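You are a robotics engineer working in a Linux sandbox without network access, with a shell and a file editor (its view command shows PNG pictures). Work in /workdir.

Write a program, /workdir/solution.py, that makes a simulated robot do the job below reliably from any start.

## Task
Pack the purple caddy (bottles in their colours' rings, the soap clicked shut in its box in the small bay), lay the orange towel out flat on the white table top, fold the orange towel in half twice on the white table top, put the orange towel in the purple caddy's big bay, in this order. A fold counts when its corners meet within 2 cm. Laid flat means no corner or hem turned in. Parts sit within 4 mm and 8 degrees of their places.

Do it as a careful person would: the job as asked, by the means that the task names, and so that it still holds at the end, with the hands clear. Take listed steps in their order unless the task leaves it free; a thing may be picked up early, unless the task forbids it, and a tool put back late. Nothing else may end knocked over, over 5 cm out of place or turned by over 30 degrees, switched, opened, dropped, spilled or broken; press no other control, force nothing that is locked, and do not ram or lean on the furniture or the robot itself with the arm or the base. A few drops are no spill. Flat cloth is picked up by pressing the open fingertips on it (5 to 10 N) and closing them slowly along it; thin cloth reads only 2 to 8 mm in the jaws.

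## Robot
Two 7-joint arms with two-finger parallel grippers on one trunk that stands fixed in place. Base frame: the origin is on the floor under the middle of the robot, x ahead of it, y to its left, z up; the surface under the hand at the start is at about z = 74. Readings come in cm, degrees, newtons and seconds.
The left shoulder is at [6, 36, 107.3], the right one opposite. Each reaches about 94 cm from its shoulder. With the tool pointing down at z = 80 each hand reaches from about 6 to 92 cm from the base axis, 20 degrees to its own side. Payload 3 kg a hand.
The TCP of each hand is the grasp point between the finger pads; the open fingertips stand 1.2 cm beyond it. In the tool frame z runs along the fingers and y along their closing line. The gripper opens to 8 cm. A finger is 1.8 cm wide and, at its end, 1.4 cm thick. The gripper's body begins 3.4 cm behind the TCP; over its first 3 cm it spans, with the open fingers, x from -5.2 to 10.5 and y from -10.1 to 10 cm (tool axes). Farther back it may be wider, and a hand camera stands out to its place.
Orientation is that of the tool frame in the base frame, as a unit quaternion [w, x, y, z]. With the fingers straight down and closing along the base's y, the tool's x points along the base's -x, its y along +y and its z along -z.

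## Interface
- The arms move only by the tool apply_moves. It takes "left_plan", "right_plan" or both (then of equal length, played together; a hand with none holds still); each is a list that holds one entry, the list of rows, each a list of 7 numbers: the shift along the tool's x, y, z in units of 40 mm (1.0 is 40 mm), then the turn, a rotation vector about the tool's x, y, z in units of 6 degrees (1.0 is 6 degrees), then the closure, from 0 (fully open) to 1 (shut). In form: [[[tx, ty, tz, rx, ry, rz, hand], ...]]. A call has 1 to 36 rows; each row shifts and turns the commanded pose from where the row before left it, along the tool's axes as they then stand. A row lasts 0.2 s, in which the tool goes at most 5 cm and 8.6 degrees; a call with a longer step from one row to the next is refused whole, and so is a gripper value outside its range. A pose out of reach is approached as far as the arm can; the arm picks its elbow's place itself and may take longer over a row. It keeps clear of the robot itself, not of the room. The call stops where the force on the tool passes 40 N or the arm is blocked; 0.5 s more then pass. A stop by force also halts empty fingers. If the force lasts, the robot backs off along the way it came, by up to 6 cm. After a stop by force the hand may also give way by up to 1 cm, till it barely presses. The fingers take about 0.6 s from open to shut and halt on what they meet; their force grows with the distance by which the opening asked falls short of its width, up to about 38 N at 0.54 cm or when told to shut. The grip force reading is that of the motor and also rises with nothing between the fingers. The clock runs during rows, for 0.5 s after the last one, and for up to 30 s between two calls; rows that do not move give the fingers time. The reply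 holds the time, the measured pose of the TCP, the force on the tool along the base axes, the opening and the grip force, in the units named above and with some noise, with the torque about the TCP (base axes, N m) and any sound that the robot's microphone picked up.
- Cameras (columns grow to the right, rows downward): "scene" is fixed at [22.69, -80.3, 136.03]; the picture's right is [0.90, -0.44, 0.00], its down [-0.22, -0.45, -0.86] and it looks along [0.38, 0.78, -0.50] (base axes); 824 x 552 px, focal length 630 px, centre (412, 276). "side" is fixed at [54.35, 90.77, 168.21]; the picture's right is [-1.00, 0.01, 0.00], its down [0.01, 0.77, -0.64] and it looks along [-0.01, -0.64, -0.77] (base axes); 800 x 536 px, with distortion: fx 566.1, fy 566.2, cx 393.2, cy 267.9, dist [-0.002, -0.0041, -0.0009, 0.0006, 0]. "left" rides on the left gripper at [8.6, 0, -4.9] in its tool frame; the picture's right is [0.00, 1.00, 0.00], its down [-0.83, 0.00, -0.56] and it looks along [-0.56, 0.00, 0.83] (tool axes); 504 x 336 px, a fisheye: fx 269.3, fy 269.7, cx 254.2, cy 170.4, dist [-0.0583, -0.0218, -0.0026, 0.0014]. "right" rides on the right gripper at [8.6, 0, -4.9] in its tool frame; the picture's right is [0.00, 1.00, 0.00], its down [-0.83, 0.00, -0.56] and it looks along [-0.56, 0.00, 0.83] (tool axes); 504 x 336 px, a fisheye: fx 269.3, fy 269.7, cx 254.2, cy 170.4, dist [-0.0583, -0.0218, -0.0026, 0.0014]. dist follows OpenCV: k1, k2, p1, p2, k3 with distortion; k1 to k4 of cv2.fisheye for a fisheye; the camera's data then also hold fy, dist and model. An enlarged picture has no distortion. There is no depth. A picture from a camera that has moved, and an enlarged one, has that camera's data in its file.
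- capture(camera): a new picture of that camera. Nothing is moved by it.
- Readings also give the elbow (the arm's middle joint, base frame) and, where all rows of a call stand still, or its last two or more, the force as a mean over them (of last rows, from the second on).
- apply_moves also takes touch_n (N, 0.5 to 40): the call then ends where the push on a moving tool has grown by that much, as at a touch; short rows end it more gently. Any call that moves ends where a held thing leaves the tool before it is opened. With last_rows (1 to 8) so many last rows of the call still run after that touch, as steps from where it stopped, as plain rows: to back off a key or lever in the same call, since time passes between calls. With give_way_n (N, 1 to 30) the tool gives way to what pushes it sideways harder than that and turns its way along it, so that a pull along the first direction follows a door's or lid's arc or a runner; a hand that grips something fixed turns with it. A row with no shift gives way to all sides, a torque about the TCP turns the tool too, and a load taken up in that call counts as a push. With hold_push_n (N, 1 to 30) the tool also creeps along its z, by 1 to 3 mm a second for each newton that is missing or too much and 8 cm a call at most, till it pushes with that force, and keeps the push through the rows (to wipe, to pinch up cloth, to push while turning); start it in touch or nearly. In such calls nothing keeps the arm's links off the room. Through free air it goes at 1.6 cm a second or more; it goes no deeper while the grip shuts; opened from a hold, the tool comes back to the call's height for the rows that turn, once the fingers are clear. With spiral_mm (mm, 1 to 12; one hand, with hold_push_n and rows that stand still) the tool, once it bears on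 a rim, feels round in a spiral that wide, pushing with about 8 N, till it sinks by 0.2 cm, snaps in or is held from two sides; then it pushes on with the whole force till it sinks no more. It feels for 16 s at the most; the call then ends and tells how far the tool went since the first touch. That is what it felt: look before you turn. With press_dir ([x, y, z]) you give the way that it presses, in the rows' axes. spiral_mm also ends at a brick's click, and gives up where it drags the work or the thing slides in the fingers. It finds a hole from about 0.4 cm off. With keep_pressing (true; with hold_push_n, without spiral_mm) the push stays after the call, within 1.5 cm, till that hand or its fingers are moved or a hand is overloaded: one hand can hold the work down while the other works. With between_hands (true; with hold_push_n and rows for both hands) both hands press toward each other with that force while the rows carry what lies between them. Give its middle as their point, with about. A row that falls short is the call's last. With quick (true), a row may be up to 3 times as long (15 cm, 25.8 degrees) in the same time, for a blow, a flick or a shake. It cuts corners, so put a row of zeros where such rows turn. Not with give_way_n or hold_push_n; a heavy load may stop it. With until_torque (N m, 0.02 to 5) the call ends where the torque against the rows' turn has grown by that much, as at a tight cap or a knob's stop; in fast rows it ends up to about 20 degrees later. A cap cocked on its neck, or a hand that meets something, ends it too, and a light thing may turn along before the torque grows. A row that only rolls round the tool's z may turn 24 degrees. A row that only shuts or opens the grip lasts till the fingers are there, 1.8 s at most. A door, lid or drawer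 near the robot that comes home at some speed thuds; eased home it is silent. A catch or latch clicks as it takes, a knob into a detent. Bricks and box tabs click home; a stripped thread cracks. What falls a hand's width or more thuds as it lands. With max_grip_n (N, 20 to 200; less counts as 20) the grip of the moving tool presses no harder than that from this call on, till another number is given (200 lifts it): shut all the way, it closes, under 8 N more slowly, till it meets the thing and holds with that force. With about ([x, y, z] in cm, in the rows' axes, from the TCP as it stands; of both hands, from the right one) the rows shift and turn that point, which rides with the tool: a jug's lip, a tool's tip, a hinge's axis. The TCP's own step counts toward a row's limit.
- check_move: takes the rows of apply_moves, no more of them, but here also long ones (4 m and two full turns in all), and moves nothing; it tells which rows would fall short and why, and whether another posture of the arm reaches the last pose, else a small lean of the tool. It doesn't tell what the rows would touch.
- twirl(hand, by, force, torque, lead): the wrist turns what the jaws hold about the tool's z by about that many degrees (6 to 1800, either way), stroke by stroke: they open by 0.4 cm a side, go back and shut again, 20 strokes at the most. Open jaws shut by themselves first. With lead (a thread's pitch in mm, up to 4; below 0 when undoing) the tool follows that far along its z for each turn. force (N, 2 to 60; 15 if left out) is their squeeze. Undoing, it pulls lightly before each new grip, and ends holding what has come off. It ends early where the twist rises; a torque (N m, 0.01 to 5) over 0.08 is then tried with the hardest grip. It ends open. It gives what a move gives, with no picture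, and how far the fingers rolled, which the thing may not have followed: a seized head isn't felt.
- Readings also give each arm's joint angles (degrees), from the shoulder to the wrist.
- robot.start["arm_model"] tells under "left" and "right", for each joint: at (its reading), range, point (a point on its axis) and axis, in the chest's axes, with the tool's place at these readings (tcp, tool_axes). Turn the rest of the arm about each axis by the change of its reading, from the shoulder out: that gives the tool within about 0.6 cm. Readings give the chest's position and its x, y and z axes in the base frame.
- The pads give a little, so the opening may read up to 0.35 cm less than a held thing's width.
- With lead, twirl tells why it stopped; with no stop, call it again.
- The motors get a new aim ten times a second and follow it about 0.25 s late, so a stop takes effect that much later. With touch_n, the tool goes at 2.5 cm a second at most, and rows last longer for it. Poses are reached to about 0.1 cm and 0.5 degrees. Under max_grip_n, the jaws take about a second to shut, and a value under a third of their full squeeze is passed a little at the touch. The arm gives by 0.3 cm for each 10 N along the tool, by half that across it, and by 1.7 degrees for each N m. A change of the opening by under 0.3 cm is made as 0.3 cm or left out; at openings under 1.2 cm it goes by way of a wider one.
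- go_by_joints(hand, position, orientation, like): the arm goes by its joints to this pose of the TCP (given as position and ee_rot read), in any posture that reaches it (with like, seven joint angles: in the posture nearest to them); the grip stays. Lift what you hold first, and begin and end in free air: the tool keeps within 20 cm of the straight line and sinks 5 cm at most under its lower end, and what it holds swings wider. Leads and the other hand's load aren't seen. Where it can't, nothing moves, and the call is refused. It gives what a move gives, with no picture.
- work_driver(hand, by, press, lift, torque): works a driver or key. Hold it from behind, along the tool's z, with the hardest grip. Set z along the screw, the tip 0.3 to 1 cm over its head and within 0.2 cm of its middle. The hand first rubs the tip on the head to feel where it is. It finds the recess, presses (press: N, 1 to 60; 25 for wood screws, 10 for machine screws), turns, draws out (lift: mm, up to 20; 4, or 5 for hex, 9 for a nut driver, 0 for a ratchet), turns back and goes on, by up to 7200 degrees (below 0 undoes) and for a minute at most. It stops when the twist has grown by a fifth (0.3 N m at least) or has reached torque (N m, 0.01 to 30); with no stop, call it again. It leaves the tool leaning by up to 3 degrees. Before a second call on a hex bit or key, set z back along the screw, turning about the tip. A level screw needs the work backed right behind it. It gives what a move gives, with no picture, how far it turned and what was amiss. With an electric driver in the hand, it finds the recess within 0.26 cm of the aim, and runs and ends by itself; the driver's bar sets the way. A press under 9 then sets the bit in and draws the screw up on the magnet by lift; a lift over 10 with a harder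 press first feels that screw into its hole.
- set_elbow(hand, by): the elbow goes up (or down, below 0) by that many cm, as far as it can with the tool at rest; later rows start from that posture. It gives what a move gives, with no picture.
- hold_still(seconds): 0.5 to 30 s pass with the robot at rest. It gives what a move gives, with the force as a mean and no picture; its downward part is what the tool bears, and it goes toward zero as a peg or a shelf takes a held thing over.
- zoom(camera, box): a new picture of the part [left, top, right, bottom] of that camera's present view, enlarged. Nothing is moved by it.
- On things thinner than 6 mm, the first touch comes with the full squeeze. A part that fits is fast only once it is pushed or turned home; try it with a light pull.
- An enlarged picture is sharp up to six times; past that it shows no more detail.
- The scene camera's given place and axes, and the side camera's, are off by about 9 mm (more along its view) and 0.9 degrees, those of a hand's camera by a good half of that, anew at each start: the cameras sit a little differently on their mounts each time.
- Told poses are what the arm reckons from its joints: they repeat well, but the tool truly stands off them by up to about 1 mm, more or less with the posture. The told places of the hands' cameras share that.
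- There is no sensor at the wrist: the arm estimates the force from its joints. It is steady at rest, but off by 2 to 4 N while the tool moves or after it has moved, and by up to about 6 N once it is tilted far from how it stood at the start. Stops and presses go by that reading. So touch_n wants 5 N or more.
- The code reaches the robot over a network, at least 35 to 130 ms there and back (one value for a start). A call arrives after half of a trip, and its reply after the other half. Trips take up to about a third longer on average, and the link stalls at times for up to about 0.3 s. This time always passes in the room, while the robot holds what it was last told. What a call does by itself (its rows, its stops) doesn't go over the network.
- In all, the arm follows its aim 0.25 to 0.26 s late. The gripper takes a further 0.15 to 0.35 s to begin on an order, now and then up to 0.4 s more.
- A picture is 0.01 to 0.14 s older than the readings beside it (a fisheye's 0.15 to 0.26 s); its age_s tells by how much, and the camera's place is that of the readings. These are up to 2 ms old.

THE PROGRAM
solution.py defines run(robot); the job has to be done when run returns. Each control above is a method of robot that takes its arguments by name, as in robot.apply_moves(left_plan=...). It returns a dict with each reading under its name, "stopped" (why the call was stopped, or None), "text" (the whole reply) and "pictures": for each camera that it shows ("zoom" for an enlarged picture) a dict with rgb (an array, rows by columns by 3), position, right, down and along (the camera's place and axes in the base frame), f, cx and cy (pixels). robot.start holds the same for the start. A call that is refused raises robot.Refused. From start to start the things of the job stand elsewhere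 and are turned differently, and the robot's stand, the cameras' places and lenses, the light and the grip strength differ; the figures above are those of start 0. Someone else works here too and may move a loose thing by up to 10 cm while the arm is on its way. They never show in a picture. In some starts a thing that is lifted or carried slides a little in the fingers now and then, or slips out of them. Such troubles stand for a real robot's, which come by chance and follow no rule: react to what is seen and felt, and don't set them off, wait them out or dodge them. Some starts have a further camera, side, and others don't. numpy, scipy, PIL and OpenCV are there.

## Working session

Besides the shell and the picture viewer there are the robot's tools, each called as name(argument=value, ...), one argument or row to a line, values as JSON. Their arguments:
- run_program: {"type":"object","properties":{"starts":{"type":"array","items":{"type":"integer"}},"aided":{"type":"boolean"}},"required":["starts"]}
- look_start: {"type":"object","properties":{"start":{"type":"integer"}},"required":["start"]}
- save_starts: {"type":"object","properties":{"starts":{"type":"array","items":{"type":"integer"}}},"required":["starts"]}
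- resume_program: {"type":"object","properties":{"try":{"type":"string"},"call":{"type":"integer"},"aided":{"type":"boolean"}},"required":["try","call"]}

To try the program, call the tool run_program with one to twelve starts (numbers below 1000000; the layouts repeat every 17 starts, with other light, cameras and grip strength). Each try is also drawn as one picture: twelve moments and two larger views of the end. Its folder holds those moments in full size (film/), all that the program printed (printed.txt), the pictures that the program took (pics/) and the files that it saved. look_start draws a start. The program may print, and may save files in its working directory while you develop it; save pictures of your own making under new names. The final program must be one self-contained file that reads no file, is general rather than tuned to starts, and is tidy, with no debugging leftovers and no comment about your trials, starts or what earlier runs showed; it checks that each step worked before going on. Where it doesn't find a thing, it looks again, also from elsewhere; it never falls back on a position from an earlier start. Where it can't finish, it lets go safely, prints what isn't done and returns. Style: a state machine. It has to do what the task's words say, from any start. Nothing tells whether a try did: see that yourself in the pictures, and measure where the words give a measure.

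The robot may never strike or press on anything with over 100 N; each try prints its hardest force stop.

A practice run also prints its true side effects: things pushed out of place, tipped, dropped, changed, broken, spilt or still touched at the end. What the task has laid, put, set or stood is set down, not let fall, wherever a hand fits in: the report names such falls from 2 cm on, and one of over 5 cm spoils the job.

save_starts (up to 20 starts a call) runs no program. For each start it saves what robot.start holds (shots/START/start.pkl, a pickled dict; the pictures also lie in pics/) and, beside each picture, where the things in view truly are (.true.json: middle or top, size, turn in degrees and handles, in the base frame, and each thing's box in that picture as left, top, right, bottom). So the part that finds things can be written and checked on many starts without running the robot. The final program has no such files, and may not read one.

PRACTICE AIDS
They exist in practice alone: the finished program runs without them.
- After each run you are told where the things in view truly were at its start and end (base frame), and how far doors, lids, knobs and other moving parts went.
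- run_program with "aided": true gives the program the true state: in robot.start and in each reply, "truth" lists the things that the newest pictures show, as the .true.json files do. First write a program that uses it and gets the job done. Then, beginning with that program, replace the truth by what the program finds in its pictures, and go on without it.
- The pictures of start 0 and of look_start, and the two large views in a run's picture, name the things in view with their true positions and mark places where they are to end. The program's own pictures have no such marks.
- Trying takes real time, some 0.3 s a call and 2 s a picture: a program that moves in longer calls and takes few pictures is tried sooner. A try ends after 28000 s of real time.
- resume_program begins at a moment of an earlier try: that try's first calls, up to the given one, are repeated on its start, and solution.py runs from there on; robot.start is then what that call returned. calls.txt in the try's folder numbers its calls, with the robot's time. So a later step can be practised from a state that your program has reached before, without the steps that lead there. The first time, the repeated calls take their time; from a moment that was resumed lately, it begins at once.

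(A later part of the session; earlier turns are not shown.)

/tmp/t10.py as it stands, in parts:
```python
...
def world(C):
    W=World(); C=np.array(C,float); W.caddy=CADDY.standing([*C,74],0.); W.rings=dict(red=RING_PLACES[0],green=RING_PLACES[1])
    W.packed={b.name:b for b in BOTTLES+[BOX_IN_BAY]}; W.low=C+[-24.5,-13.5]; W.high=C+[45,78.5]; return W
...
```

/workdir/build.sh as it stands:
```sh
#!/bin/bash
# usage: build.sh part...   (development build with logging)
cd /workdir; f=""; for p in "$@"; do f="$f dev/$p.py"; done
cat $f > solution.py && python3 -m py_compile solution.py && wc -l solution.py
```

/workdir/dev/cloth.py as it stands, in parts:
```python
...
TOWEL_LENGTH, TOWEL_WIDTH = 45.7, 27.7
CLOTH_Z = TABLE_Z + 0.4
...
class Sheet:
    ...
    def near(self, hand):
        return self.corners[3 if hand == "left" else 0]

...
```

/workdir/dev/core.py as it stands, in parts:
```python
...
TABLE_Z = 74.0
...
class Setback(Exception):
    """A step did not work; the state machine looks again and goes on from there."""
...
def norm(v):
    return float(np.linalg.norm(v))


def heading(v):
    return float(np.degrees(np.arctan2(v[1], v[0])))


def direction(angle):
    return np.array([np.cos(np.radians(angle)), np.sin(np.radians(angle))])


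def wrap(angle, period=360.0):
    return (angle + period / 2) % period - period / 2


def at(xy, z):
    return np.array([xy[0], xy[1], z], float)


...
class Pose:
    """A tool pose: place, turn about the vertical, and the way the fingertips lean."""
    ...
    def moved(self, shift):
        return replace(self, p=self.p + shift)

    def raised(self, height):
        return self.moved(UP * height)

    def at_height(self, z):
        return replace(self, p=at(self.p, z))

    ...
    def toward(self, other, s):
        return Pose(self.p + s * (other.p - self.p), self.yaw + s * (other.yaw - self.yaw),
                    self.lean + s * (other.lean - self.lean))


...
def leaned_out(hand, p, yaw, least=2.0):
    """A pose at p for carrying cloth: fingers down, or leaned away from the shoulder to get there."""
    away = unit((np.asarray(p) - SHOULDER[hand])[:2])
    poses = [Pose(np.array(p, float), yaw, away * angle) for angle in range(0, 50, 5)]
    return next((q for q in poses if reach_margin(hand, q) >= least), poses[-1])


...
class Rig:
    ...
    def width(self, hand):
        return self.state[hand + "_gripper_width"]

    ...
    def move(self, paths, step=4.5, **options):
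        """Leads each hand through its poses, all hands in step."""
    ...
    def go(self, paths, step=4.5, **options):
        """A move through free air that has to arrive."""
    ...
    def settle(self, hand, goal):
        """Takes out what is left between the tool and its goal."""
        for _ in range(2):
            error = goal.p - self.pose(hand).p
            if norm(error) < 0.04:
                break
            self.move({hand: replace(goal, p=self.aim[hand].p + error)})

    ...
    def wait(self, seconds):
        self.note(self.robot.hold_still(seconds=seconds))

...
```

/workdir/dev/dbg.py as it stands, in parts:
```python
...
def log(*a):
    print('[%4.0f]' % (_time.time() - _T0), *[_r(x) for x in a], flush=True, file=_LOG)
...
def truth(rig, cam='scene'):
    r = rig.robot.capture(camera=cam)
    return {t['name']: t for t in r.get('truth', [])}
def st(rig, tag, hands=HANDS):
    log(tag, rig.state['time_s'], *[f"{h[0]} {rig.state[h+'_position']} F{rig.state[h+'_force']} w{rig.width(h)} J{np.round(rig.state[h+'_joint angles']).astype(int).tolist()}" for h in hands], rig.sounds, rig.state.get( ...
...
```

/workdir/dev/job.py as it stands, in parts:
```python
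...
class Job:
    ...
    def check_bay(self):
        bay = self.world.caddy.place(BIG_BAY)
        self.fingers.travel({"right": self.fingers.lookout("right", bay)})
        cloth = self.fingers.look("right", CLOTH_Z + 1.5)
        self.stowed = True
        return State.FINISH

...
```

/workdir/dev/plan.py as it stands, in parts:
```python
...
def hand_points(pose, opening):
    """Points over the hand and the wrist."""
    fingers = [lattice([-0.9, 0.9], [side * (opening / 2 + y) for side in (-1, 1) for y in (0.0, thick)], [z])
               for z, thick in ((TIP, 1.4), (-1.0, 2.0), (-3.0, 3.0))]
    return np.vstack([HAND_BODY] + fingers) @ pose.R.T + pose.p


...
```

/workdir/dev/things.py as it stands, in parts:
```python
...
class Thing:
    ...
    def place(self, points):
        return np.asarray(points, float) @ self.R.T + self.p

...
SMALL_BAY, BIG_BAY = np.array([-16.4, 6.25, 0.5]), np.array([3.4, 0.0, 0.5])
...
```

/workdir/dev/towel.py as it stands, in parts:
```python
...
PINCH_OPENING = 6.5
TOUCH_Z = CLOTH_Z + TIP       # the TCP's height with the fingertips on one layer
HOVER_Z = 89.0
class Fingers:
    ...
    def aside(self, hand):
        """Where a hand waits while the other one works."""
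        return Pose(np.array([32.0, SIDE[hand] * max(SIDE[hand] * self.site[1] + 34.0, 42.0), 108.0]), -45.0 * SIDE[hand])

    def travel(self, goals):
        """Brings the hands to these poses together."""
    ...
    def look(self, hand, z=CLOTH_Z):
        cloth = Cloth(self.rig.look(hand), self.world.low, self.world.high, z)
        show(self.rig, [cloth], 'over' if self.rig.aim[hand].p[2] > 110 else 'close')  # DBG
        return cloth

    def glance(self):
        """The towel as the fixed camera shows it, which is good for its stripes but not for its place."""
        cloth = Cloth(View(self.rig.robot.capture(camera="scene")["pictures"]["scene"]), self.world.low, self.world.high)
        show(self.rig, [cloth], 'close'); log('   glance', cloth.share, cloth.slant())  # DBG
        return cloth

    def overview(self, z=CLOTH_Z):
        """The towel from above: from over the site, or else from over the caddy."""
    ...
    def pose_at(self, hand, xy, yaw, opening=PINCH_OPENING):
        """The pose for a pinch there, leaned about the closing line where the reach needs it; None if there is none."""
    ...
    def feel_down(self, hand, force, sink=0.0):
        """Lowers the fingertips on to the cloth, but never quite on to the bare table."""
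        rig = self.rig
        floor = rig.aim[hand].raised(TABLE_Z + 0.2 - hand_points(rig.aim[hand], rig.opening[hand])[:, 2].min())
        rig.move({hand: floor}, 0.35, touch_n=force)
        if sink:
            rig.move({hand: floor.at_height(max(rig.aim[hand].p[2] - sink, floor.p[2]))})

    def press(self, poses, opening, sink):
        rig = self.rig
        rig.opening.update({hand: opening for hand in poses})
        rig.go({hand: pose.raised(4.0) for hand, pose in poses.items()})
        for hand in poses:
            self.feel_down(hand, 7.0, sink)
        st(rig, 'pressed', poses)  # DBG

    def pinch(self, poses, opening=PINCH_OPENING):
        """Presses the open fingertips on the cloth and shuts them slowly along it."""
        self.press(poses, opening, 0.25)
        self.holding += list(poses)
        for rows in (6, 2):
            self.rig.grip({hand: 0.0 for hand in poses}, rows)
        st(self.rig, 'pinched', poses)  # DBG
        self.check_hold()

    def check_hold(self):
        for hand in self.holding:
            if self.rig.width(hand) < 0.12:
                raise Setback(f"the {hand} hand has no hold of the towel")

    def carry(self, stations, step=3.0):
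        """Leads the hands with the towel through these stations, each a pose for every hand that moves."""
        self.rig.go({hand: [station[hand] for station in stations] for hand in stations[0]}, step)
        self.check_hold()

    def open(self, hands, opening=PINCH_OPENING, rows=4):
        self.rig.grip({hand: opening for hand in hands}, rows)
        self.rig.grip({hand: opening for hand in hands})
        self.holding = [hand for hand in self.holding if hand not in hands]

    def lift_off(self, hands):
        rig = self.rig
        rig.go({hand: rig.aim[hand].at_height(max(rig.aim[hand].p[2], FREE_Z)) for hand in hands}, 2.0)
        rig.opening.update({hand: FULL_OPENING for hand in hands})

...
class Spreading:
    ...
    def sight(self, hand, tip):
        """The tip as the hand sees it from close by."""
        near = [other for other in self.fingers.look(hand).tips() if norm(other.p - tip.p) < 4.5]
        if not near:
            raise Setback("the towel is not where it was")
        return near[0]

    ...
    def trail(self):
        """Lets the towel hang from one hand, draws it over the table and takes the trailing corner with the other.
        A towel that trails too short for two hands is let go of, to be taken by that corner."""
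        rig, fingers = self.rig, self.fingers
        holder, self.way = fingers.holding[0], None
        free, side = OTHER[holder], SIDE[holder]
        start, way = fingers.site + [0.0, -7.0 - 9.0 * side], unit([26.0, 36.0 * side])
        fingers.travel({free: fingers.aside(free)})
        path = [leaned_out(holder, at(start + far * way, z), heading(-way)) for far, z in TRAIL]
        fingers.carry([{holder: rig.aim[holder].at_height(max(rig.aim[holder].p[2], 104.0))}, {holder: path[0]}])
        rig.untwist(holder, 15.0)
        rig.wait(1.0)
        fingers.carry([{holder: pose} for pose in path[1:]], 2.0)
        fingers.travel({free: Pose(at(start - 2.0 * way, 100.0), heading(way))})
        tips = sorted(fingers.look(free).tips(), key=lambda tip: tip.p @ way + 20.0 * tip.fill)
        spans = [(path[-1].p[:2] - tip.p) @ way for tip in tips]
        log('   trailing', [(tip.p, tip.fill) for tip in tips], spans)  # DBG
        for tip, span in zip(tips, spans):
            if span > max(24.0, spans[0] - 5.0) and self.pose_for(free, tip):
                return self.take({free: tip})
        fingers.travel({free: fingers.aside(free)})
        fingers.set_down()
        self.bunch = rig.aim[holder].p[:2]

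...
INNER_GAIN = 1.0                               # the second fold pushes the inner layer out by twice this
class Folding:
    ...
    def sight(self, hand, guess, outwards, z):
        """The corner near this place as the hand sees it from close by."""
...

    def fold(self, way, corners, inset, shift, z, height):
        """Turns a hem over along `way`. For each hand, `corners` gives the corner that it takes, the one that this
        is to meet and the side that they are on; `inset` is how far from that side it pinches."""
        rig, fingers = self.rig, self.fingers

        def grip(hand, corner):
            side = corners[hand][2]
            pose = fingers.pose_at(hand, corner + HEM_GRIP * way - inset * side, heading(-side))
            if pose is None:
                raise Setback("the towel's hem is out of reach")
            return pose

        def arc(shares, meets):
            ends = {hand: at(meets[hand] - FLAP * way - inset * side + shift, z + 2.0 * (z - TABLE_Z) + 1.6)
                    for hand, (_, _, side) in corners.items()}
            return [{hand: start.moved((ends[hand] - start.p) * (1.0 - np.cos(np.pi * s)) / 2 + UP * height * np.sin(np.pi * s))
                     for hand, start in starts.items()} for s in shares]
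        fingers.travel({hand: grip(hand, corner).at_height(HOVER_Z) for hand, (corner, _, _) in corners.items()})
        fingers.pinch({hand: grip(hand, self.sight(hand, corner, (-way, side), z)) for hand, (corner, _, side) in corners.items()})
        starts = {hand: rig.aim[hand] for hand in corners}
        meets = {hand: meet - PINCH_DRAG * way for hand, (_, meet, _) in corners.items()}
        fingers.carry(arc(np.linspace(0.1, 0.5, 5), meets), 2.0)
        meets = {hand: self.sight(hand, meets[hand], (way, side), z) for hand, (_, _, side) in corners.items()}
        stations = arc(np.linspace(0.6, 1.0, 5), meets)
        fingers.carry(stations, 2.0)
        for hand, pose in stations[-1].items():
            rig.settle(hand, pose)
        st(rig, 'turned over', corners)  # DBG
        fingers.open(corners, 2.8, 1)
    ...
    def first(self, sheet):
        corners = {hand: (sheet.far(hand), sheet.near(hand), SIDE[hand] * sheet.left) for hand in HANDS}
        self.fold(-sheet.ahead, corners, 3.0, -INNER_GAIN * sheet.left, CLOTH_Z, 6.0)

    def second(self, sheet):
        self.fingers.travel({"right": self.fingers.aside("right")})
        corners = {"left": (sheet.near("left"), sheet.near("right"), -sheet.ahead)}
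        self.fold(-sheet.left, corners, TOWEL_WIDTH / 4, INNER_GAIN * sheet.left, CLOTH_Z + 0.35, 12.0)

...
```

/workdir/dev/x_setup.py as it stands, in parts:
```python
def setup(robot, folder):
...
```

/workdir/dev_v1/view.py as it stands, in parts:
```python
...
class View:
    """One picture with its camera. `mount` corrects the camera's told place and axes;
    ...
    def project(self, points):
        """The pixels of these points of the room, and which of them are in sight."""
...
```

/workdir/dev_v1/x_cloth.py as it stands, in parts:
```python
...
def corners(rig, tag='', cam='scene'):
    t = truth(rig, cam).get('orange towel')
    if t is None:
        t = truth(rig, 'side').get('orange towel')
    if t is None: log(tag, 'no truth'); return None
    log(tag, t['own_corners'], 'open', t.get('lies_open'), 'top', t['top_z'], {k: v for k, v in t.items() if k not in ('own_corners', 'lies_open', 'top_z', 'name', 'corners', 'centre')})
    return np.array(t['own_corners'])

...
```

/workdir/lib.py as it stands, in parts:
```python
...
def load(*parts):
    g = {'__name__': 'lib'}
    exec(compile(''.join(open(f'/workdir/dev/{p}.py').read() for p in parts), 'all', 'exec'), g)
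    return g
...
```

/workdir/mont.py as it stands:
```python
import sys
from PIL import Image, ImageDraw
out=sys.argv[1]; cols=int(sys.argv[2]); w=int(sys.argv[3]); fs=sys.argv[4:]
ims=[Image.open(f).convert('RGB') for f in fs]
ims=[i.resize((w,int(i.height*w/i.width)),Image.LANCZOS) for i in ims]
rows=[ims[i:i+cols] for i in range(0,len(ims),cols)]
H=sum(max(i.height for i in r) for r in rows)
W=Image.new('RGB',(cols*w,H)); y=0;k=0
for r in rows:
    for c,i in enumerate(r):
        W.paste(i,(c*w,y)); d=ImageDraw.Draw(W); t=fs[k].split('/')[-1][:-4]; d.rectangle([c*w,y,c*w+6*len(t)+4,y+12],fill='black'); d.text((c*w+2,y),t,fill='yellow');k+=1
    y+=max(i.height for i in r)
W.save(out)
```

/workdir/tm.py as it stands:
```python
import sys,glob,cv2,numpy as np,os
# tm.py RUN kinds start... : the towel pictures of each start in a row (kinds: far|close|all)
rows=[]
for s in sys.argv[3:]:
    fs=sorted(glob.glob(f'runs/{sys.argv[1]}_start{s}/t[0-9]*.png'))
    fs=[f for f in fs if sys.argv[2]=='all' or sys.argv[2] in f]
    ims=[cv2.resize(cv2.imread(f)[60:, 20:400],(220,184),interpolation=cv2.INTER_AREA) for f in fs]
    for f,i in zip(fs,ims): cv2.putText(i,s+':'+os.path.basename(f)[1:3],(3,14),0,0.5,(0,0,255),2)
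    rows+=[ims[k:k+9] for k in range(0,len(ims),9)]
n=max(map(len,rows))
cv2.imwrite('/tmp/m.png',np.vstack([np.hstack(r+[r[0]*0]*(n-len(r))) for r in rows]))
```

resume_program(
  try="041_start10",
  call=309,
  aided=true,
)

```text
start 10: the program ran to its end; ended at 879 s after 147 calls; force stops 0; side effects: fan is still touched; picture: runs/043_start10/film.png
truly, at the start (base frame, cm): soap box middle [36.3, 16.4, 75.8], turned 89.0 degrees; soap bar middle [48.9, 10.4, 75.7], turned -120.0 degrees; shampoo bottle middle [27.6, 19.6, 79.5], turned 165.0 degrees; rinse bottle middle [61.0, 9.2, 79.5], turned -73.0 degrees; soap box lid middle [33.1, 4.7, 75.3], turned -167.0 degrees; orange towel middle [50.8, -20.5, 76.6], its own corners [[43.9, -11.3, 74.8], [51.8, -19.5, 74.3], [60.9, -31.7, 74.3], [45.8, -13.0, 78.8]], 22% lying open; white table top top [58.5, -17.5, 74.0], turned -90.0 degrees; purple caddy's big bay top [51.4, -50.0, 74.5], turned -90.0 degrees; bath caddy middle [48.0, -50.0, 76.9], turned -90.0 degrees; floor fan vanes middle [58.8, 51.9, 99.0], turned to 0.0 degrees (shut 0.0, open 180.0)
truly, at the end (base frame, cm): soap box middle [31.6, -43.8, 76.3], turned -90.0 degrees; soap bar middle [31.5, -43.8, 77.4], turned 90.0 degrees; shampoo bottle middle [31.7, -51.7, 80.0], turned 156.0 degrees; rinse bottle middle [31.5, -58.2, 80.0], turned -152.0 degrees; soap box lid middle [31.6, -43.8, 78.9], turned 90.0 degrees; orange towel middle [53.7, 5.5, 74.8], its own corners [[46.9, 25.9, 74.9], [46.8, 26.2, 74.3], [47.9, -16.6, 74.4], [48.2, -16.4, 76.1]], 48% lying open; white table top top [58.5, -17.5, 74.0], turned -90.0 degrees; purple caddy's big bay top [51.4, -50.0, 74.5], turned -90.0 degrees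; floor fan vanes middle [58.8, 52.3, 99.0], turned to 0.5 degrees (shut 0.0, open 180.0); bath caddy middle [48.0, -50.0, 76.9], turned -90.0 degrees
truly, parts that move: floor fan vanes turns from 0 (shut) to 180 (open) degrees: 0 at the start, 0 to 0.5 on the way, 0.5 at the end
```

```bash
cd /workdir; sed -E 's/ J\[[^]]*\]//g; s/, /,/g' runs/043_start10/log.txt | cut -c1-170; python3 tm.py 043 all 10
```

```text
[ 589]   cloth 1 share 0.49 whole True sides [13.4,45.96,13.82,45.4] gaps [0.42,0.43,0.39,0.58] corners [[48.1,-28.18],[61.5,-27.99],[60.49,17.96],[46.69,17.2]] TRUE [0.5
[ 591]   cloth 2 share 0.5 whole True sides [13.48,46.3,13.85,45.76] gaps [0.57,0.43,0.17,0.43] corners [[47.9,-28.17],[61.37,-27.55],[60.07,18.73],[46.28,17.56]] TRUE [0
[ 595]    corner left [46.28,17.56] [46.43,16.93]
[ 595]    TRUE  [[46.4,16.6,75.3],[47.3,18.0,74.3],[48.3,-27.6,74.4],[48.4,-28.0,76.1]] 0.52 76.2
[ 595] VARIANT 0 1.8
[ 599] pressed 641.7 l [53.54,15.61,75.87] F[1.3,0.1,6.0] w6.51  None
[ 606] pinched 646.6 l [53.51,15.64,76.06] F[0.3,1.1,1.9] w0.82  None
[ 609]   lifted 0.82 [[46.9,17.1,80.7],[48.8,17.6,79.3],[48.1,-25.6,74.4],[48.3,-26.0,76.1]]
[ 619]    corner left [46.43,16.93] [46.15,17.71]
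[ 619]    TRUE  [[46.2,17.9,74.8],[47.3,18.6,74.3],[48.1,-25.6,74.3],[48.3,-26.0,76.1]] 0.5 76.3
[ 619] VARIANT 2.5 1.8
[ 623] pressed 664.1 l [53.14,16.36,75.75] F[-1.3,1.0,6.4] w6.47  None
[ 632] pinched 670.4 l [53.22,16.23,76.25] F[-0.6,0.6,2.9] w0.94  None
[ 635]   lifted 0.86 [[46.8,18.6,80.4],[48.8,20.1,78.1],[48.2,-24.0,74.4],[48.5,-24.2,76.1]]
[ 646]    corner left [46.15,17.71] [46.52,18.05]
[ 646]    TRUE  [[46.8,18.2,75.1],[47.9,20.7,74.3],[48.2,-24.0,74.4],[48.5,-24.2,76.1]] 0.5 76.7
[ 646] VARIANT 0 2.5
[ 652] pressed 689.1 l [53.58,15.98,75.86] F[-1.8,0.3,8.7] w6.47  None
[ 663] pinched 696.0 l [53.59,15.82,76.25] F[-0.3,0.2,2.5] w0.78  None
[ 667]   lifted 0.74 [[47.6,19.3,79.5],[50.2,20.4,79.2],[48.1,-22.0,74.4],[48.3,-22.1,76.1]]
[ 679]    corner left [46.52,18.05] [46.35,21.01]
[ 679]    TRUE  [[46.3,20.3,74.8],[48.2,23.3,74.3],[48.1,-22.0,74.4],[48.3,-22.2,76.1]] 0.5 76.9
[ 679] VARIANT 2.5 2.5
[ 684] pressed 714.6 l [53.43,18.96,75.72] F[-2.8,0.7,5.6] w6.47  None
[ 691] pinched 719.6 l [53.51,18.88,75.94] F[-1.2,-0.2,1.9] w0.86  None
[ 695]   lifted 0.86 [[47.0,21.5,79.8],[50.8,23.9,77.8],[47.9,-19.1,74.4],[48.2,-19.2,76.1]]
[ 706]    corner left [46.35,21.01] [46.38,23.42]
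[ 706]    TRUE  [[46.6,21.6,74.8],[48.7,24.9,74.3],[47.9,-19.1,74.4],[48.2,-19.3,76.1]] 0.48 77.3
[ 706] VARIANT 0 3.3
[ 710] pressed 738.0 l [53.55,20.59,75.86] F[-0.1,1.1,7.9] w6.47  None
[ 718] pinched 743.3 l [53.53,20.51,76.1] F[-0.9,0.5,2.4] w0.7  None
[ 721]   lifted 0.66 [[46.5,22.8,79.3],[49.8,25.0,77.2],[47.9,-19.1,74.4],[48.2,-19.3,76.1]]
[ 732]    corner left [46.38,23.42] [46.34,22.03]
[ 732]    TRUE  [[46.2,21.4,74.8],[47.2,24.0,74.3],[47.9,-19.1,74.4],[48.2,-19.3,76.1]] 0.49 77.3
[ 732] VARIANT 2.5 3.3
[ 737] pressed 761.1 l [53.46,19.15,75.92] F[-2.8,-2.3,10.2] w6.44  None
[ 746] pinched 766.8 l [53.52,19.21,76.11] F[0.0,-1.5,2.5] w0.94  None
[ 749]   lifted 0.94 [[47.3,21.9,80.1],[48.0,23.2,77.6],[47.9,-18.5,74.4],[48.1,-18.7,76.1]]
[ 759]    corner left [46.34,22.03] [46.55,23.25]
[ 759]    TRUE  [[47.0,23.2,75.0],[48.0,25.2,74.3],[47.9,-18.5,74.4],[48.1,-18.7,76.1]] 0.48 77.6
[ 759] VARIANT 0 1.8
[ 764] pressed 784.9 l [53.6,21.89,75.86] F[0.3,-0.7,7.0] w6.51  None
[ 772] pinched 790.2 l [53.61,21.81,75.99] F[-1.0,-0.2,2.0] w0.82  None
[ 775]   lifted 0.82 [[47.3,23.7,80.0],[47.4,25.1,76.2],[48.0,-17.5,74.4],[48.3,-17.7,76.1]]
[ 795]    corner left [46.55,23.25] [46.17,24.05]
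[ 795]    TRUE  [[46.3,23.2,74.9],[46.5,25.5,74.4],[48.0,-17.5,74.4],[48.3,-17.7,76.1]] 0.49 77.2
[ 795] VARIANT 2.5 1.8
[ 799] pressed 817.8 l [53.17,22.71,75.76] F[-1.0,1.1,5.8] w6.47  None
[ 807] pinched 824.0 l [53.31,22.7,76.14] F[-0.1,-0.9,3.0] w0.86  None
[ 810]   lifted 0.78 [[46.7,23.4,80.5],[48.5,26.7,76.9],[48.0,-17.5,74.4],[48.3,-17.7,76.1]]
[ 821]    corner left [46.17,24.05] [46.2,23.71]
[ 821]    TRUE  [[46.4,23.2,74.9],[46.4,24.8,74.3],[48.0,-17.5,74.4],[48.3,-17.7,76.1]] 0.49 77.3
[ 821] VARIANT 0 2.5
[ 825] pressed 841.8 l [53.33,21.68,75.86] F[-0.7,0.7,8.1] w6.47  None
[ 834] pinched 847.9 l [53.31,21.74,76.04] F[-0.7,0.0,2.9] w0.82  None
[ 838]   lifted 0.82 [[47.7,24.6,78.9],[48.4,25.6,77.8],[48.0,-17.5,74.4],[48.3,-17.7,76.1]]
[ 849]    corner left [46.2,23.71] [46.02,25.62]
[ 849]    TRUE  [[47.2,26.0,75.0],[47.9,26.6,74.3],[48.0,-17.3,74.4],[48.3,-17.5,76.1]] 0.49 77.0
[ 849] VARIANT 2.5 2.5
[ 854] pressed 865.9 l [53.08,23.61,75.75] F[-2.4,0.3,6.8] w6.47  None
[ 862] pinched 871.2 l [53.27,23.64,76.11] F[-0.6,-0.8,3.2] w0.86  None
[ 865]   lifted 0.82 [[47.9,26.1,79.7],[47.6,26.8,78.8],[47.9,-16.6,74.4],[48.2,-16.3,76.1]]
```

```bash
cd /workdir; python3 - <<'E'
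p='/workdir/dev/towel.py'; s=open(p).read()
s=s.replace("""        floor = rig.aim[hand].raised(TABLE_Z + 0.2 - hand_points(rig.aim[hand], rig.opening[hand])[:, 2].min())
""","""        floor = rig.aim[hand].raised(TABLE_Z + 0.2 - hand_points(rig.pose(hand), rig.opening[hand])[:, 2].min())
""")
s=s.replace("""    def pinch(self, poses, opening=PINCH_OPENING):
        \"\"\"Presses the open fingertips on the cloth and shuts them slowly along it.\"\"\"
        self.press(poses, opening, 0.25)
""","""    def pinch(self, poses, opening=PINCH_OPENING, sink=0.25):
        \"\"\"Presses the open fingertips on the cloth and shuts them slowly along it.\"\"\"
        self.press(poses, opening, sink)
""")
s=s.replace("""    def check_hold(self):
        for hand in self.holding:
            if self.rig.width(hand) < 0.12:
""","""    def check_hold(self, least=0.12):
        for hand in self.holding:
            if self.rig.width(hand) < least:
""")
s=s.replace("def fold(self, way, corners, inset, shift, z, height):","def fold(self, way, corners, inset, shift, layers, height):")
s=s.replace("""        rig, fingers = self.rig, self.fingers

        def grip(hand, corner):""","""        rig, fingers = self.rig, self.fingers
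        z, scoop = CLOTH_Z + 0.35 * (layers - 1), 3.0 * (layers - 1) * way

        def grip(hand, corner):""")
s=s.replace("""                raise Setback("the towel's hem is out of reach")
            return pose
""","""                raise Setback("the towel's hem is out of reach")
            return replace(pose, lean=pose.lean + scoop)
""")
s=s.replace("""        fingers.pinch({hand: grip(hand, self.sight(hand, corner, (-way, side), z)) for hand, (corner, _, side) in corners.items()})
        starts = {hand: rig.aim[hand] for hand in corners}
""","""        poses = {hand: grip(hand, self.sight(hand, corner, (-way, side), z)) for hand, (corner, _, side) in corners.items()}
        fingers.pinch(poses, sink=0.6)
        fingers.check_hold(0.1 + 0.27 * layers)
        starts = {hand: replace(rig.aim[hand], lean=poses[hand].lean - scoop) for hand in corners}
""")
s=s.replace("-INNER_GAIN * sheet.left, CLOTH_Z, 6.0)","-INNER_GAIN * sheet.left, 1, 6.0)")
s=s.replace("INNER_GAIN * sheet.left, CLOTH_Z + 0.35, 12.0)","INNER_GAIN * sheet.left, 2, 12.0)")
open(p,'w').write(s)
E
cat > dev/x_fold.py <<'E'
def spread_of(rig, tag, cam):
    t = np.array(truth(rig, cam)['orange towel']['own_corners'])
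    log(tag, t, 'spread', max(norm(a[:2] - b[:2]) for a in t for b in t), max(norm(a - b) for a in t for b in t))

def run(robot):
    job = setup(robot, '041_start10'); rig, sp, f, fo = job.rig, job.spreading, job.fingers, job.folding
    fo.second(f.overview(CLOTH_Z + 0.5).sheet())
    sheet = f.overview(CLOTH_Z + 1.0).sheet()
    spread_of(rig, 'FOLDED', 'right')
    caddy = job.world.caddy
    hand, bay, yaw = "right", caddy.place(BIG_BAY)[:2], wrap(caddy.yaw, 180.0)
    f.travel({"left": f.aside("left")})
    GRIP, OPEN = 4.0, 8.0
    def pose(c): return f.pose_at(hand, c + GRIP * sheet.left + TOWEL_WIDTH / 4 * sheet.ahead, heading(sheet.left), OPEN)
    f.travel({hand: pose(sheet.near('right')).at_height(HOVER_Z)})
    c = fo.sight(hand, sheet.near('right'), (-sheet.left, -sheet.ahead), CLOTH_Z + 1.0)
    f.pinch({hand: pose(c)}, OPEN)
    spread_of(rig, 'PINCHED', 'right')
    q = rig.aim[hand]
    f.carry([{hand: q.moved(at(far * sheet.left, z))} for far, z in ((2.0, 8.0), (12.0, 26.0))], 2.0)
    spread_of(rig, 'LIFTED', 'scene')
    path = [leaned_out(hand, at(bay + along * direction(yaw), TABLE_Z + z), yaw + 180.0, 1.0)
            for along, z in ((-12.0, 29.0), (-12.0, 23.0), (-3.0, 16.0), (7.0, 5.5), (7.5, 3.0))]
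    f.carry([{hand: s} for s in path[:1]], 2.0)
    f.carry([{hand: s} for s in path[1:2]], 2.0); rig.wait(1.5)
    spread_of(rig, 'HUNG', 'scene')
    f.carry([{hand: s} for s in path[2:-1]], 1.5)
    rig.move({hand: path[-1]}, 0.4, touch_n=6.0)
    st(rig, 'in the bay', [hand])
    spread_of(rig, 'DOWN', 'right')
    f.open([hand], OPEN, 4)
    f.lift_off([hand])
    job.check_bay()
    spread_of(rig, 'END', 'right')
E
./build.sh core view things plan world hands survey packing cloth towel dbg job x_setup x_fold
```

```text
2322 solution.py
```

resume_program(
  try="041_start10",
  call=309,
  aided=true,
)

```text
start 10: the program crashed; ended at 706 s after 48 calls; force stops 0; side effects: bc towel is still touched; picture: runs/044_start10/film.png
truly, at the start (base frame, cm): soap box middle [36.3, 16.4, 75.8], turned 89.0 degrees; soap bar middle [48.9, 10.4, 75.7], turned -120.0 degrees; shampoo bottle middle [27.6, 19.6, 79.5], turned 165.0 degrees; rinse bottle middle [61.0, 9.2, 79.5], turned -73.0 degrees; soap box lid middle [33.1, 4.7, 75.3], turned -167.0 degrees; orange towel middle [50.8, -20.5, 76.6], its own corners [[43.9, -11.3, 74.8], [51.8, -19.5, 74.3], [60.9, -31.7, 74.3], [45.8, -13.0, 78.8]], 22% lying open; white table top top [58.5, -17.5, 74.0], turned -90.0 degrees; purple caddy's big bay top [51.4, -50.0, 74.5], turned -90.0 degrees; bath caddy middle [48.0, -50.0, 76.9], turned -90.0 degrees; floor fan vanes middle [58.8, 51.9, 99.0], turned to 0.0 degrees (shut 0.0, open 180.0)
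truly, at the end (base frame, cm): soap box middle [31.6, -43.8, 76.3], turned -90.0 degrees; shampoo bottle middle [31.7, -51.7, 80.0], turned 156.0 degrees; rinse bottle middle [31.5, -58.2, 80.0], turned -152.0 degrees; soap box lid middle [31.6, -43.8, 78.9], turned 90.0 degrees; orange towel middle [38.8, -47.6, 95.1], its own corners [[47.3, -50.1, 99.9], [45.0, -51.3, 102.3], [47.0, -47.4, 96.7], [46.3, -49.1, 97.7]], 11% lying open; white table top top [58.5, -17.5, 74.0], turned -90.0 degrees; purple caddy's big bay top [51.4, -50.0, 74.5], turned -90.0 degrees; bath caddy middle [48.0, -50.0, 76.9], turned -90.0 degrees; floor fan vanes middle [58.8, 51.9, 99.0], turned to 0.0 degrees (shut 0.0, open 180.0)
truly, parts that move: floor fan vanes turns from 0 (shut) to 180 (open) degrees: 0 at the start, 0 to 0 on the way, 0 at the end
Traceback (most recent call last):
  File "solution.py", line 2312, in run
    f.carry([{hand: s} for s in path[:1]], 2.0)
    ~~~~~~~^^^^^^^^^^^^^^^^^^^^^^^^^^^^^^^^^^^^
  File "solution.py", line 1742, in carry
    self.rig.go({hand: [station[hand] for station in stations] for hand in stations[0]}, step)
    ~~~~~~~~~~~^^^^^^^^^^^^^^^^^^^^^^^^^^^^^^^^^^^^^^^^^^^^^^^^^^^^^^^^^^^^^^^^^^^^^^^^^^^^^^^
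  File "solution.py", line 241, in go
    raise Setback(f"the {h} hand did not get to {np.round(goal.p, 1)}: {stopped}")
<run_path>.Setback: the right hand did not get to [ 39.3 -50.  103. ]: None
```

```bash
cd /workdir; sed -E 's/ J\[[^]]*\]//g; s/, /,/g' runs/044_start10/log.txt | cut -c1-170; ls runs/044_start10/pics | tail -12
```

```text
[   4]   cloth 1 share 0.49 whole True sides [13.38,45.98,13.83,45.39] gaps [0.42,0.41,0.41,0.59] corners [[48.1,-28.14],[61.47,-28.01],[60.52,17.96],[46.71,17.23]] TRUE 
[   5]   cloth 2 share 0.5 whole True sides [13.55,46.27,13.87,45.76] gaps [0.55,0.4,0.18,0.45] corners [[47.8,-28.17],[61.33,-27.53],[60.06,18.73],[46.24,17.57]] TRUE [0
[  10]    corner left [46.24,17.57] [46.45,16.92]
[  10]    TRUE  [[46.4,16.6,75.3],[47.3,18.0,74.3],[48.3,-27.6,74.4],[48.4,-28.0,76.1]] 0.52 76.2
[  14] pressed 641.4 l [53.71,14.92,75.78] F[-1.7,0.2,5.0] w6.47  None
[  22] pinched 647.5 l [53.77,14.86,75.91] F[-1.3,-0.4,2.6] w0.97  None
[  31]    corner left [47.62,-25.47] [48.28,-26.16]
[  31]    TRUE  [[47.9,1.0,89.1],[49.3,1.0,87.8],[48.1,-25.1,74.3],[48.2,-25.5,76.1]] 0.3 90.0
[  40] turned over 656.9 l [54.7,-18.95,77.81] F[0.5,0.5,3.1] w0.97  None
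[  53]   cloth 5 share 0.27 whole True sides [13.79,24.8,14.2,24.0] gaps [0.98,0.29,0.85,0.57] corners [[47.49,-28.14],[61.26,-28.85],[61.17,-4.05],[46.97,-4.15]] TRUE [0
[  54]   cloth 6 share 0.26 whole True sides [13.8,23.4,14.3,23.41] gaps [0.51,0.32,0.58,0.22] corners [[47.22,-28.29],[61.02,-28.29],[61.02,-4.89],[46.72,-4.89]] TRUE [0
[  55] FOLDED [[47.9,-28.5,74.3],[48.5,-28.0,75.1],[47.7,-24.9,74.3],[47.4,-25.3,74.9]] spread 3.61 3.61
[  62]    corner right [47.22,-28.29] [47.42,-27.89]
[  62]    TRUE  [[47.9,-28.5,74.3],[48.5,-28.0,75.1],[47.7,-24.9,74.3],[47.4,-25.3,74.9]] 0.27 77.3
[  67] pressed 690.3 r [54.42,-23.89,76.66] F[2.9,1.6,6.4] w7.96  None
[  79] pinched 696.1 r [54.53,-23.87,77.24] F[0.3,1.4,3.5] w1.68  None
[  80] PINCHED [[49.8,-28.2,74.4],[50.7,-27.5,75.1],[49.0,-25.0,74.4],[49.0,-25.3,75.7]] spread 3.3 3.3
[  89] LIFTED [[52.4,-16.1,96.0],[51.0,-15.2,98.3],[55.4,-13.3,93.9],[54.2,-13.5,94.8]] spread 4.79 6.51
386_left.json
386_left.png
388_right.json
388_right.png
389_right.json
389_right.png
395_right.json
395_right.png
402_right.json
402_right.png
404_scene.json
404_scene.png
```

```bash
cd /workdir; cat > dev/x_fold.py <<'E'
import json as _json
def corners_of(rig, cam='scene'):
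    return np.array(truth(rig, cam)['orange towel']['own_corners'])
_Z = [0]
def peek(rig, p, tag, size=16.0):
    v = View(rig.robot.start['pictures']['scene'] if 'scene' in rig.robot.start['pictures'] else rig.robot.capture(camera='scene')['pictures']['scene'])
    px, _ = v.project(np.array(p)); r = size * v.focal[0] / norm(v.p - p)
    z = rig.robot.zoom(camera='scene', box=[int(px[0] - r), int(px[1] - r * .7), int(px[0] + r), int(px[1] + r * .7)])
    _Z[0] += 1
    cv2.imwrite('z%02d.png' % _Z[0], z['pictures']['zoom']['rgb'][..., ::-1])
    t = [t for t in z['truth'] if t['name'] == 'orange towel'][0]['own_corners']
    log(tag, rig.pose('left').p, t)

def variant():
    todo = _json.load(open('/workdir/variants.json'))
    _json.dump(todo[1:], open('/workdir/variants.json', 'w'))
    log('VARIANT', todo[0]); print('VARIANT', todo[0])
    return todo[0]

def run(robot):
    V = variant()
    job = setup(robot, V.get('world', '041_start10')); rig, sp, f, fo = job.rig, job.spreading, job.fingers, job.folding
    sheet = f.look('left', CLOTH_Z + 0.5).sheet()
    f.travel({"right": f.aside("right")})
    way, side, hand = -sheet.left, -sheet.ahead, 'left'
    t0 = corners_of(rig); log('strip', t0)
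    corner = sheet.near('left')
    def pose(c): return Pose(at(c + V['grip'] * way - TOWEL_WIDTH / 4 * side, TOUCH_Z), heading(-side), V['lean'] * way)
    f.travel({hand: pose(corner).at_height(HOVER_Z)})
    corner = fo.sight(hand, corner, (-way, side), CLOTH_Z + 0.35)
    f.pinch({hand: pose(corner)}, sink=V.get('sink', 0.6))
    t = corners_of(rig); meet = t[np.argsort(t[:, 1])[:2], :2].mean(axis=0)
    start = replace(rig.aim[hand], lean=np.zeros(2))
    end = Pose(at(meet - (V['grip'] + 3.25 + 1.0) * way - TOWEL_WIDTH / 4 * side, V.get('z', 77.85)), start.yaw, -V.get('tilt', 0.) * way)
    f.carry([{hand: start.toward(end, (1 - np.cos(np.pi * s)) / 2).raised(12 * np.sin(np.pi * s))} for s in np.linspace(.1, 1, 10)], 2.0)
    rig.settle(hand, end)
    see = (lambda tag: peek(rig, end.p - [0, 2, 2], tag)) if V.get('see') else (lambda tag: None)
    see('over')
    f.open([hand], V['open'], 1)
    see('open')
    q = rig.aim[hand]
    if V.get('see'):
        for far, rise in V['path']:
            rig.go({hand: q.moved(at(far * way, rise))}, V.get('step', 1.0)); see(f'{far} {rise}')
    else:
        rig.go({hand: [q.moved(at(far * way, rise)) for far, rise in V['path']]}, V.get('step', 1.0))
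    f.lift_off([hand])
    t = corners_of(rig)
    low = np.argsort(t0[:, 1])
    log('RESULT', V, 'jaws', 'moved ends', t[low[2:]] - at(t[low[:2], :2].mean(axis=0), 74), 'kept', t[low[:2]] - at(meet, 74))
E
./build.sh core view things plan world hands survey packing cloth towel dbg job x_setup x_fold
echo '[{"lean":3,"grip":2.5,"open":2.8,"see":1,"path":[[1.5,0.5],[3,1],[5,2],[7,3]]},{"lean":0,"grip":2.5,"open":2.8,"see":1,"path":[[1.5,0.5],[3,1],[5,2],[7,3]]}]' > variants.json
```

```text
2338 solution.py
```

resume_program(
  try="041_start10",
  call=309,
  aided=true,
)

```text
start 10: the program ran to its end; ended at 658 s after 36 calls; force stops 0; side effects: none; picture: runs/045_start10/film.png
truly, at the start (base frame, cm): soap box middle [36.3, 16.4, 75.8], turned 89.0 degrees; soap bar middle [48.9, 10.4, 75.7], turned -120.0 degrees; shampoo bottle middle [27.6, 19.6, 79.5], turned 165.0 degrees; rinse bottle middle [61.0, 9.2, 79.5], turned -73.0 degrees; soap box lid middle [33.1, 4.7, 75.3], turned -167.0 degrees; orange towel middle [50.8, -20.5, 76.6], its own corners [[43.9, -11.3, 74.8], [51.8, -19.5, 74.3], [60.9, -31.7, 74.3], [45.8, -13.0, 78.8]], 22% lying open; white table top top [58.5, -17.5, 74.0], turned -90.0 degrees; purple caddy's big bay top [51.4, -50.0, 74.5], turned -90.0 degrees; bath caddy middle [48.0, -50.0, 76.9], turned -90.0 degrees; floor fan vanes middle [58.8, 51.9, 99.0], turned to 0.0 degrees (shut 0.0, open 180.0)
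truly, at the end (base frame, cm): soap box middle [31.6, -43.8, 76.3], turned -90.0 degrees; shampoo bottle middle [31.7, -51.7, 80.0], turned 156.0 degrees; rinse bottle middle [31.5, -58.2, 80.0], turned -152.0 degrees; soap box lid middle [31.6, -43.8, 78.9], turned 90.0 degrees; orange towel middle [54.3, -14.6, 75.2], its own corners [[48.4, -26.4, 75.4], [48.8, -25.1, 76.0], [48.2, -25.2, 74.3], [47.9, -25.6, 75.2]], 27% lying open; white table top top [58.5, -17.5, 74.0], turned -90.0 degrees; purple caddy's big bay top [51.4, -50.0, 74.5], turned -90.0 degrees; bath caddy middle [48.0, -50.0, 76.9], turned -90.0 degrees
truly, parts that move: floor fan vanes turns from 0 (shut) to 180 (open) degrees: 0 at the start, 0 to 0 on the way, 0 at the end
VARIANT {'lean': 3, 'grip': 2.5, 'open': 2.8, 'see': 1, 'path': [[1.5, 0.5], [3, 1], [5, 2], [7, 3]]}
```

resume_program(
  try="041_start10",
  call=309,
  aided=true,
)

```text
start 10: the program ran to its end; ended at 664 s after 36 calls; force stops 0; side effects: none; picture: runs/046_start10/film.png
truly, at the start (base frame, cm): soap box middle [36.3, 16.4, 75.8], turned 89.0 degrees; soap bar middle [48.9, 10.4, 75.7], turned -120.0 degrees; shampoo bottle middle [27.6, 19.6, 79.5], turned 165.0 degrees; rinse bottle middle [61.0, 9.2, 79.5], turned -73.0 degrees; soap box lid middle [33.1, 4.7, 75.3], turned -167.0 degrees; orange towel middle [50.8, -20.5, 76.6], its own corners [[43.9, -11.3, 74.8], [51.8, -19.5, 74.3], [60.9, -31.7, 74.3], [45.8, -13.0, 78.8]], 22% lying open; white table top top [58.5, -17.5, 74.0], turned -90.0 degrees; purple caddy's big bay top [51.4, -50.0, 74.5], turned -90.0 degrees; bath caddy middle [48.0, -50.0, 76.9], turned -90.0 degrees; floor fan vanes middle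 [58.8, 51.9, 99.0], turned to 0.0 degrees (shut 0.0, open 180.0)
truly, at the end (base frame, cm): soap box middle [31.6, -43.8, 76.3], turned -90.0 degrees; shampoo bottle middle [31.7, -51.7, 80.0], turned 156.0 degrees; rinse bottle middle [31.5, -58.2, 80.0], turned -152.0 degrees; soap box lid middle [31.6, -43.8, 78.9], turned 90.0 degrees; orange towel middle [54.1, -14.5, 75.3], its own corners [[48.0, -26.4, 75.6], [48.5, -18.2, 78.6], [48.1, -25.3, 74.3], [47.8, -25.7, 75.0]], 26% lying open; white table top top [58.5, -17.5, 74.0], turned -90.0 degrees; purple caddy's big bay top [51.4, -50.0, 74.5], turned -90.0 degrees; bath caddy middle [48.0, -50.0, 76.9], turned -90.0 degrees
truly, parts that move: floor fan vanes turns from 0 (shut) to 180 (open) degrees: 0 at the start, 0 to 0 on the way, 0 at the end
VARIANT {'lean': 0, 'grip': 2.5, 'open': 2.8, 'see': 1, 'path': [[1.5, 0.5], [3, 1], [5, 2], [7, 3]]}
```

```bash
cd /workdir; for r in 045 046; do sed -E 's/ J\[[^]]*\]//g; s/, /,/g' runs/${r}_start10/log.txt | cut -c1-270; done; python3 mont.py /tmp/m.png 3 560 runs/045_start10/z0*.png runs/046_start10/z0*.png
```

```text
[   0] VARIANT {'lean': 3,'grip': 2.5,'open': 2.8,'see': 1,'path': [[1.5,0.5],[3,1],[5,2],[7,3]]}
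[   2]   cloth 1 share 0.49 whole True sides [13.39,45.98,13.77,45.25] gaps [0.44,0.41,0.35,0.6] corners [[48.08,-28.0],[61.47,-28.01],[60.44,17.96],[46.69,17.23]] TRUE [0.52,76.2,[[46.4,16.6,75.3],[47.3,18.0,74.3],[48.3,-27.6,74.4],[48.4,-28.0,76.1]]]
[   4] strip [[46.4,16.6,75.3],[47.3,18.0,74.3],[48.3,-27.6,74.4],[48.4,-28.0,76.1]]
[   7]    corner left [46.69,17.23] [46.65,17.05]
[   7]    TRUE  [[46.4,16.6,75.3],[47.3,18.0,74.3],[48.3,-27.6,74.4],[48.4,-28.0,76.1]] 0.52 76.2
[  11] pressed 635.5 l [53.72,14.73,75.8] F[-1.5,0.3,4.9] w6.51  None
[  22] pinched 640.9 l [53.77,14.69,75.94] F[-0.3,0.3,1.4] w0.82  None
[  39] over [54.92,-18.39,77.83] [[47.9,-17.0,77.3],[49.1,-15.5,76.7],[48.1,-25.2,74.3],[48.2,-25.6,76.0]]
[  44] open [54.93,-18.3,77.82] [[47.6,-17.1,77.7],[48.8,-15.3,76.7],[48.2,-25.2,74.3],[48.1,-25.5,75.8]]
[  48] 1.5 0.5 [54.92,-19.85,78.27] [[47.6,-19.6,78.2],[48.6,-16.9,77.1],[48.2,-25.2,74.3],[48.1,-25.5,75.8]]
[  51] 3 1 [55.06,-21.35,78.82] [[48.3,-24.3,78.6],[48.8,-17.2,77.6],[48.2,-25.2,74.3],[48.1,-25.6,75.7]]
[  55] 5 2 [55.06,-23.37,79.79] [[48.4,-26.4,75.6],[49.0,-20.5,79.9],[48.2,-25.2,74.3],[47.9,-25.6,75.3]]
[  60] 7 3 [55.08,-25.32,80.74] [[48.4,-26.4,75.8],[49.2,-24.2,78.7],[48.2,-25.2,74.3],[47.9,-25.6,75.4]]
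[  63] RESULT {'lean': 3,'grip': 2.5,'open': 2.8,'see': 1,'path': [[1.5,0.5],[3,1],[5,2],[7,3]]} jaws moved ends [[0.35,-1.0,1.4],[0.75,0.3,2.0]] kept [[-0.3,-0.25,1.2],[0.0,0.15,0.3]]
[   0] VARIANT {'lean': 0,'grip': 2.5,'open': 2.8,'see': 1,'path': [[1.5,0.5],[3,1],[5,2],[7,3]]}
[   2]   cloth 1 share 0.49 whole True sides [13.39,45.98,13.77,45.25] gaps [0.44,0.41,0.35,0.6] corners [[48.08,-28.0],[61.47,-28.01],[60.44,17.96],[46.69,17.23]] TRUE [0.52,76.2,[[46.4,16.6,75.3],[47.3,18.0,74.3],[48.3,-27.6,74.4],[48.4,-28.0,76.1]]]
[   5] strip [[46.4,16.6,75.3],[47.3,18.0,74.3],[48.3,-27.6,74.4],[48.4,-28.0,76.1]]
[   8]    corner left [46.69,17.23] [46.64,17.06]
[   8]    TRUE  [[46.4,16.6,75.3],[47.3,18.0,74.3],[48.3,-27.6,74.4],[48.4,-28.0,76.1]] 0.52 76.2
[  13] pressed 635.7 l [53.79,14.75,75.77] F[0.2,0.6,11.6] w6.47  None
[  29] pinched 642.6 l [53.76,14.51,76.01] F[0.0,-0.1,1.6] w0.82  None
[  50] over [54.86,-18.55,77.83] [[47.7,-17.0,77.5],[48.9,-15.6,76.7],[48.1,-25.3,74.3],[48.1,-25.6,76.0]]
[  66] open [54.85,-18.55,77.84] [[47.4,-17.4,77.9],[48.6,-15.7,76.7],[48.1,-25.3,74.3],[48.0,-25.6,75.8]]
[  70] 1.5 0.5 [54.93,-20.05,78.26] [[47.4,-19.2,78.0],[48.3,-17.0,77.1],[48.1,-25.3,74.3],[48.0,-25.6,75.8]]
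[  73] 3 1 [54.98,-21.61,78.77] [[47.9,-24.6,78.3],[48.4,-17.6,77.8],[48.1,-25.3,74.3],[47.9,-25.6,75.6]]
[  77] 5 2 [55.04,-23.54,79.74] [[48.0,-26.4,75.6],[48.5,-18.2,78.5],[48.1,-25.3,74.3],[47.8,-25.7,75.0]]
[  81] 7 3 [55.1,-25.6,80.72] [[48.0,-26.4,75.6],[48.5,-18.2,78.6],[48.1,-25.3,74.3],[47.8,-25.7,75.0]]
[  83] RESULT {'lean': 0,'grip': 2.5,'open': 2.8,'see': 1,'path': [[1.5,0.5],[3,1],[5,2],[7,3]]} jaws moved ends [[0.05,-0.9,1.6],[0.55,7.3,4.6]] kept [[-0.35,-0.25,1.0],[-0.05,0.15,0.3]]
```

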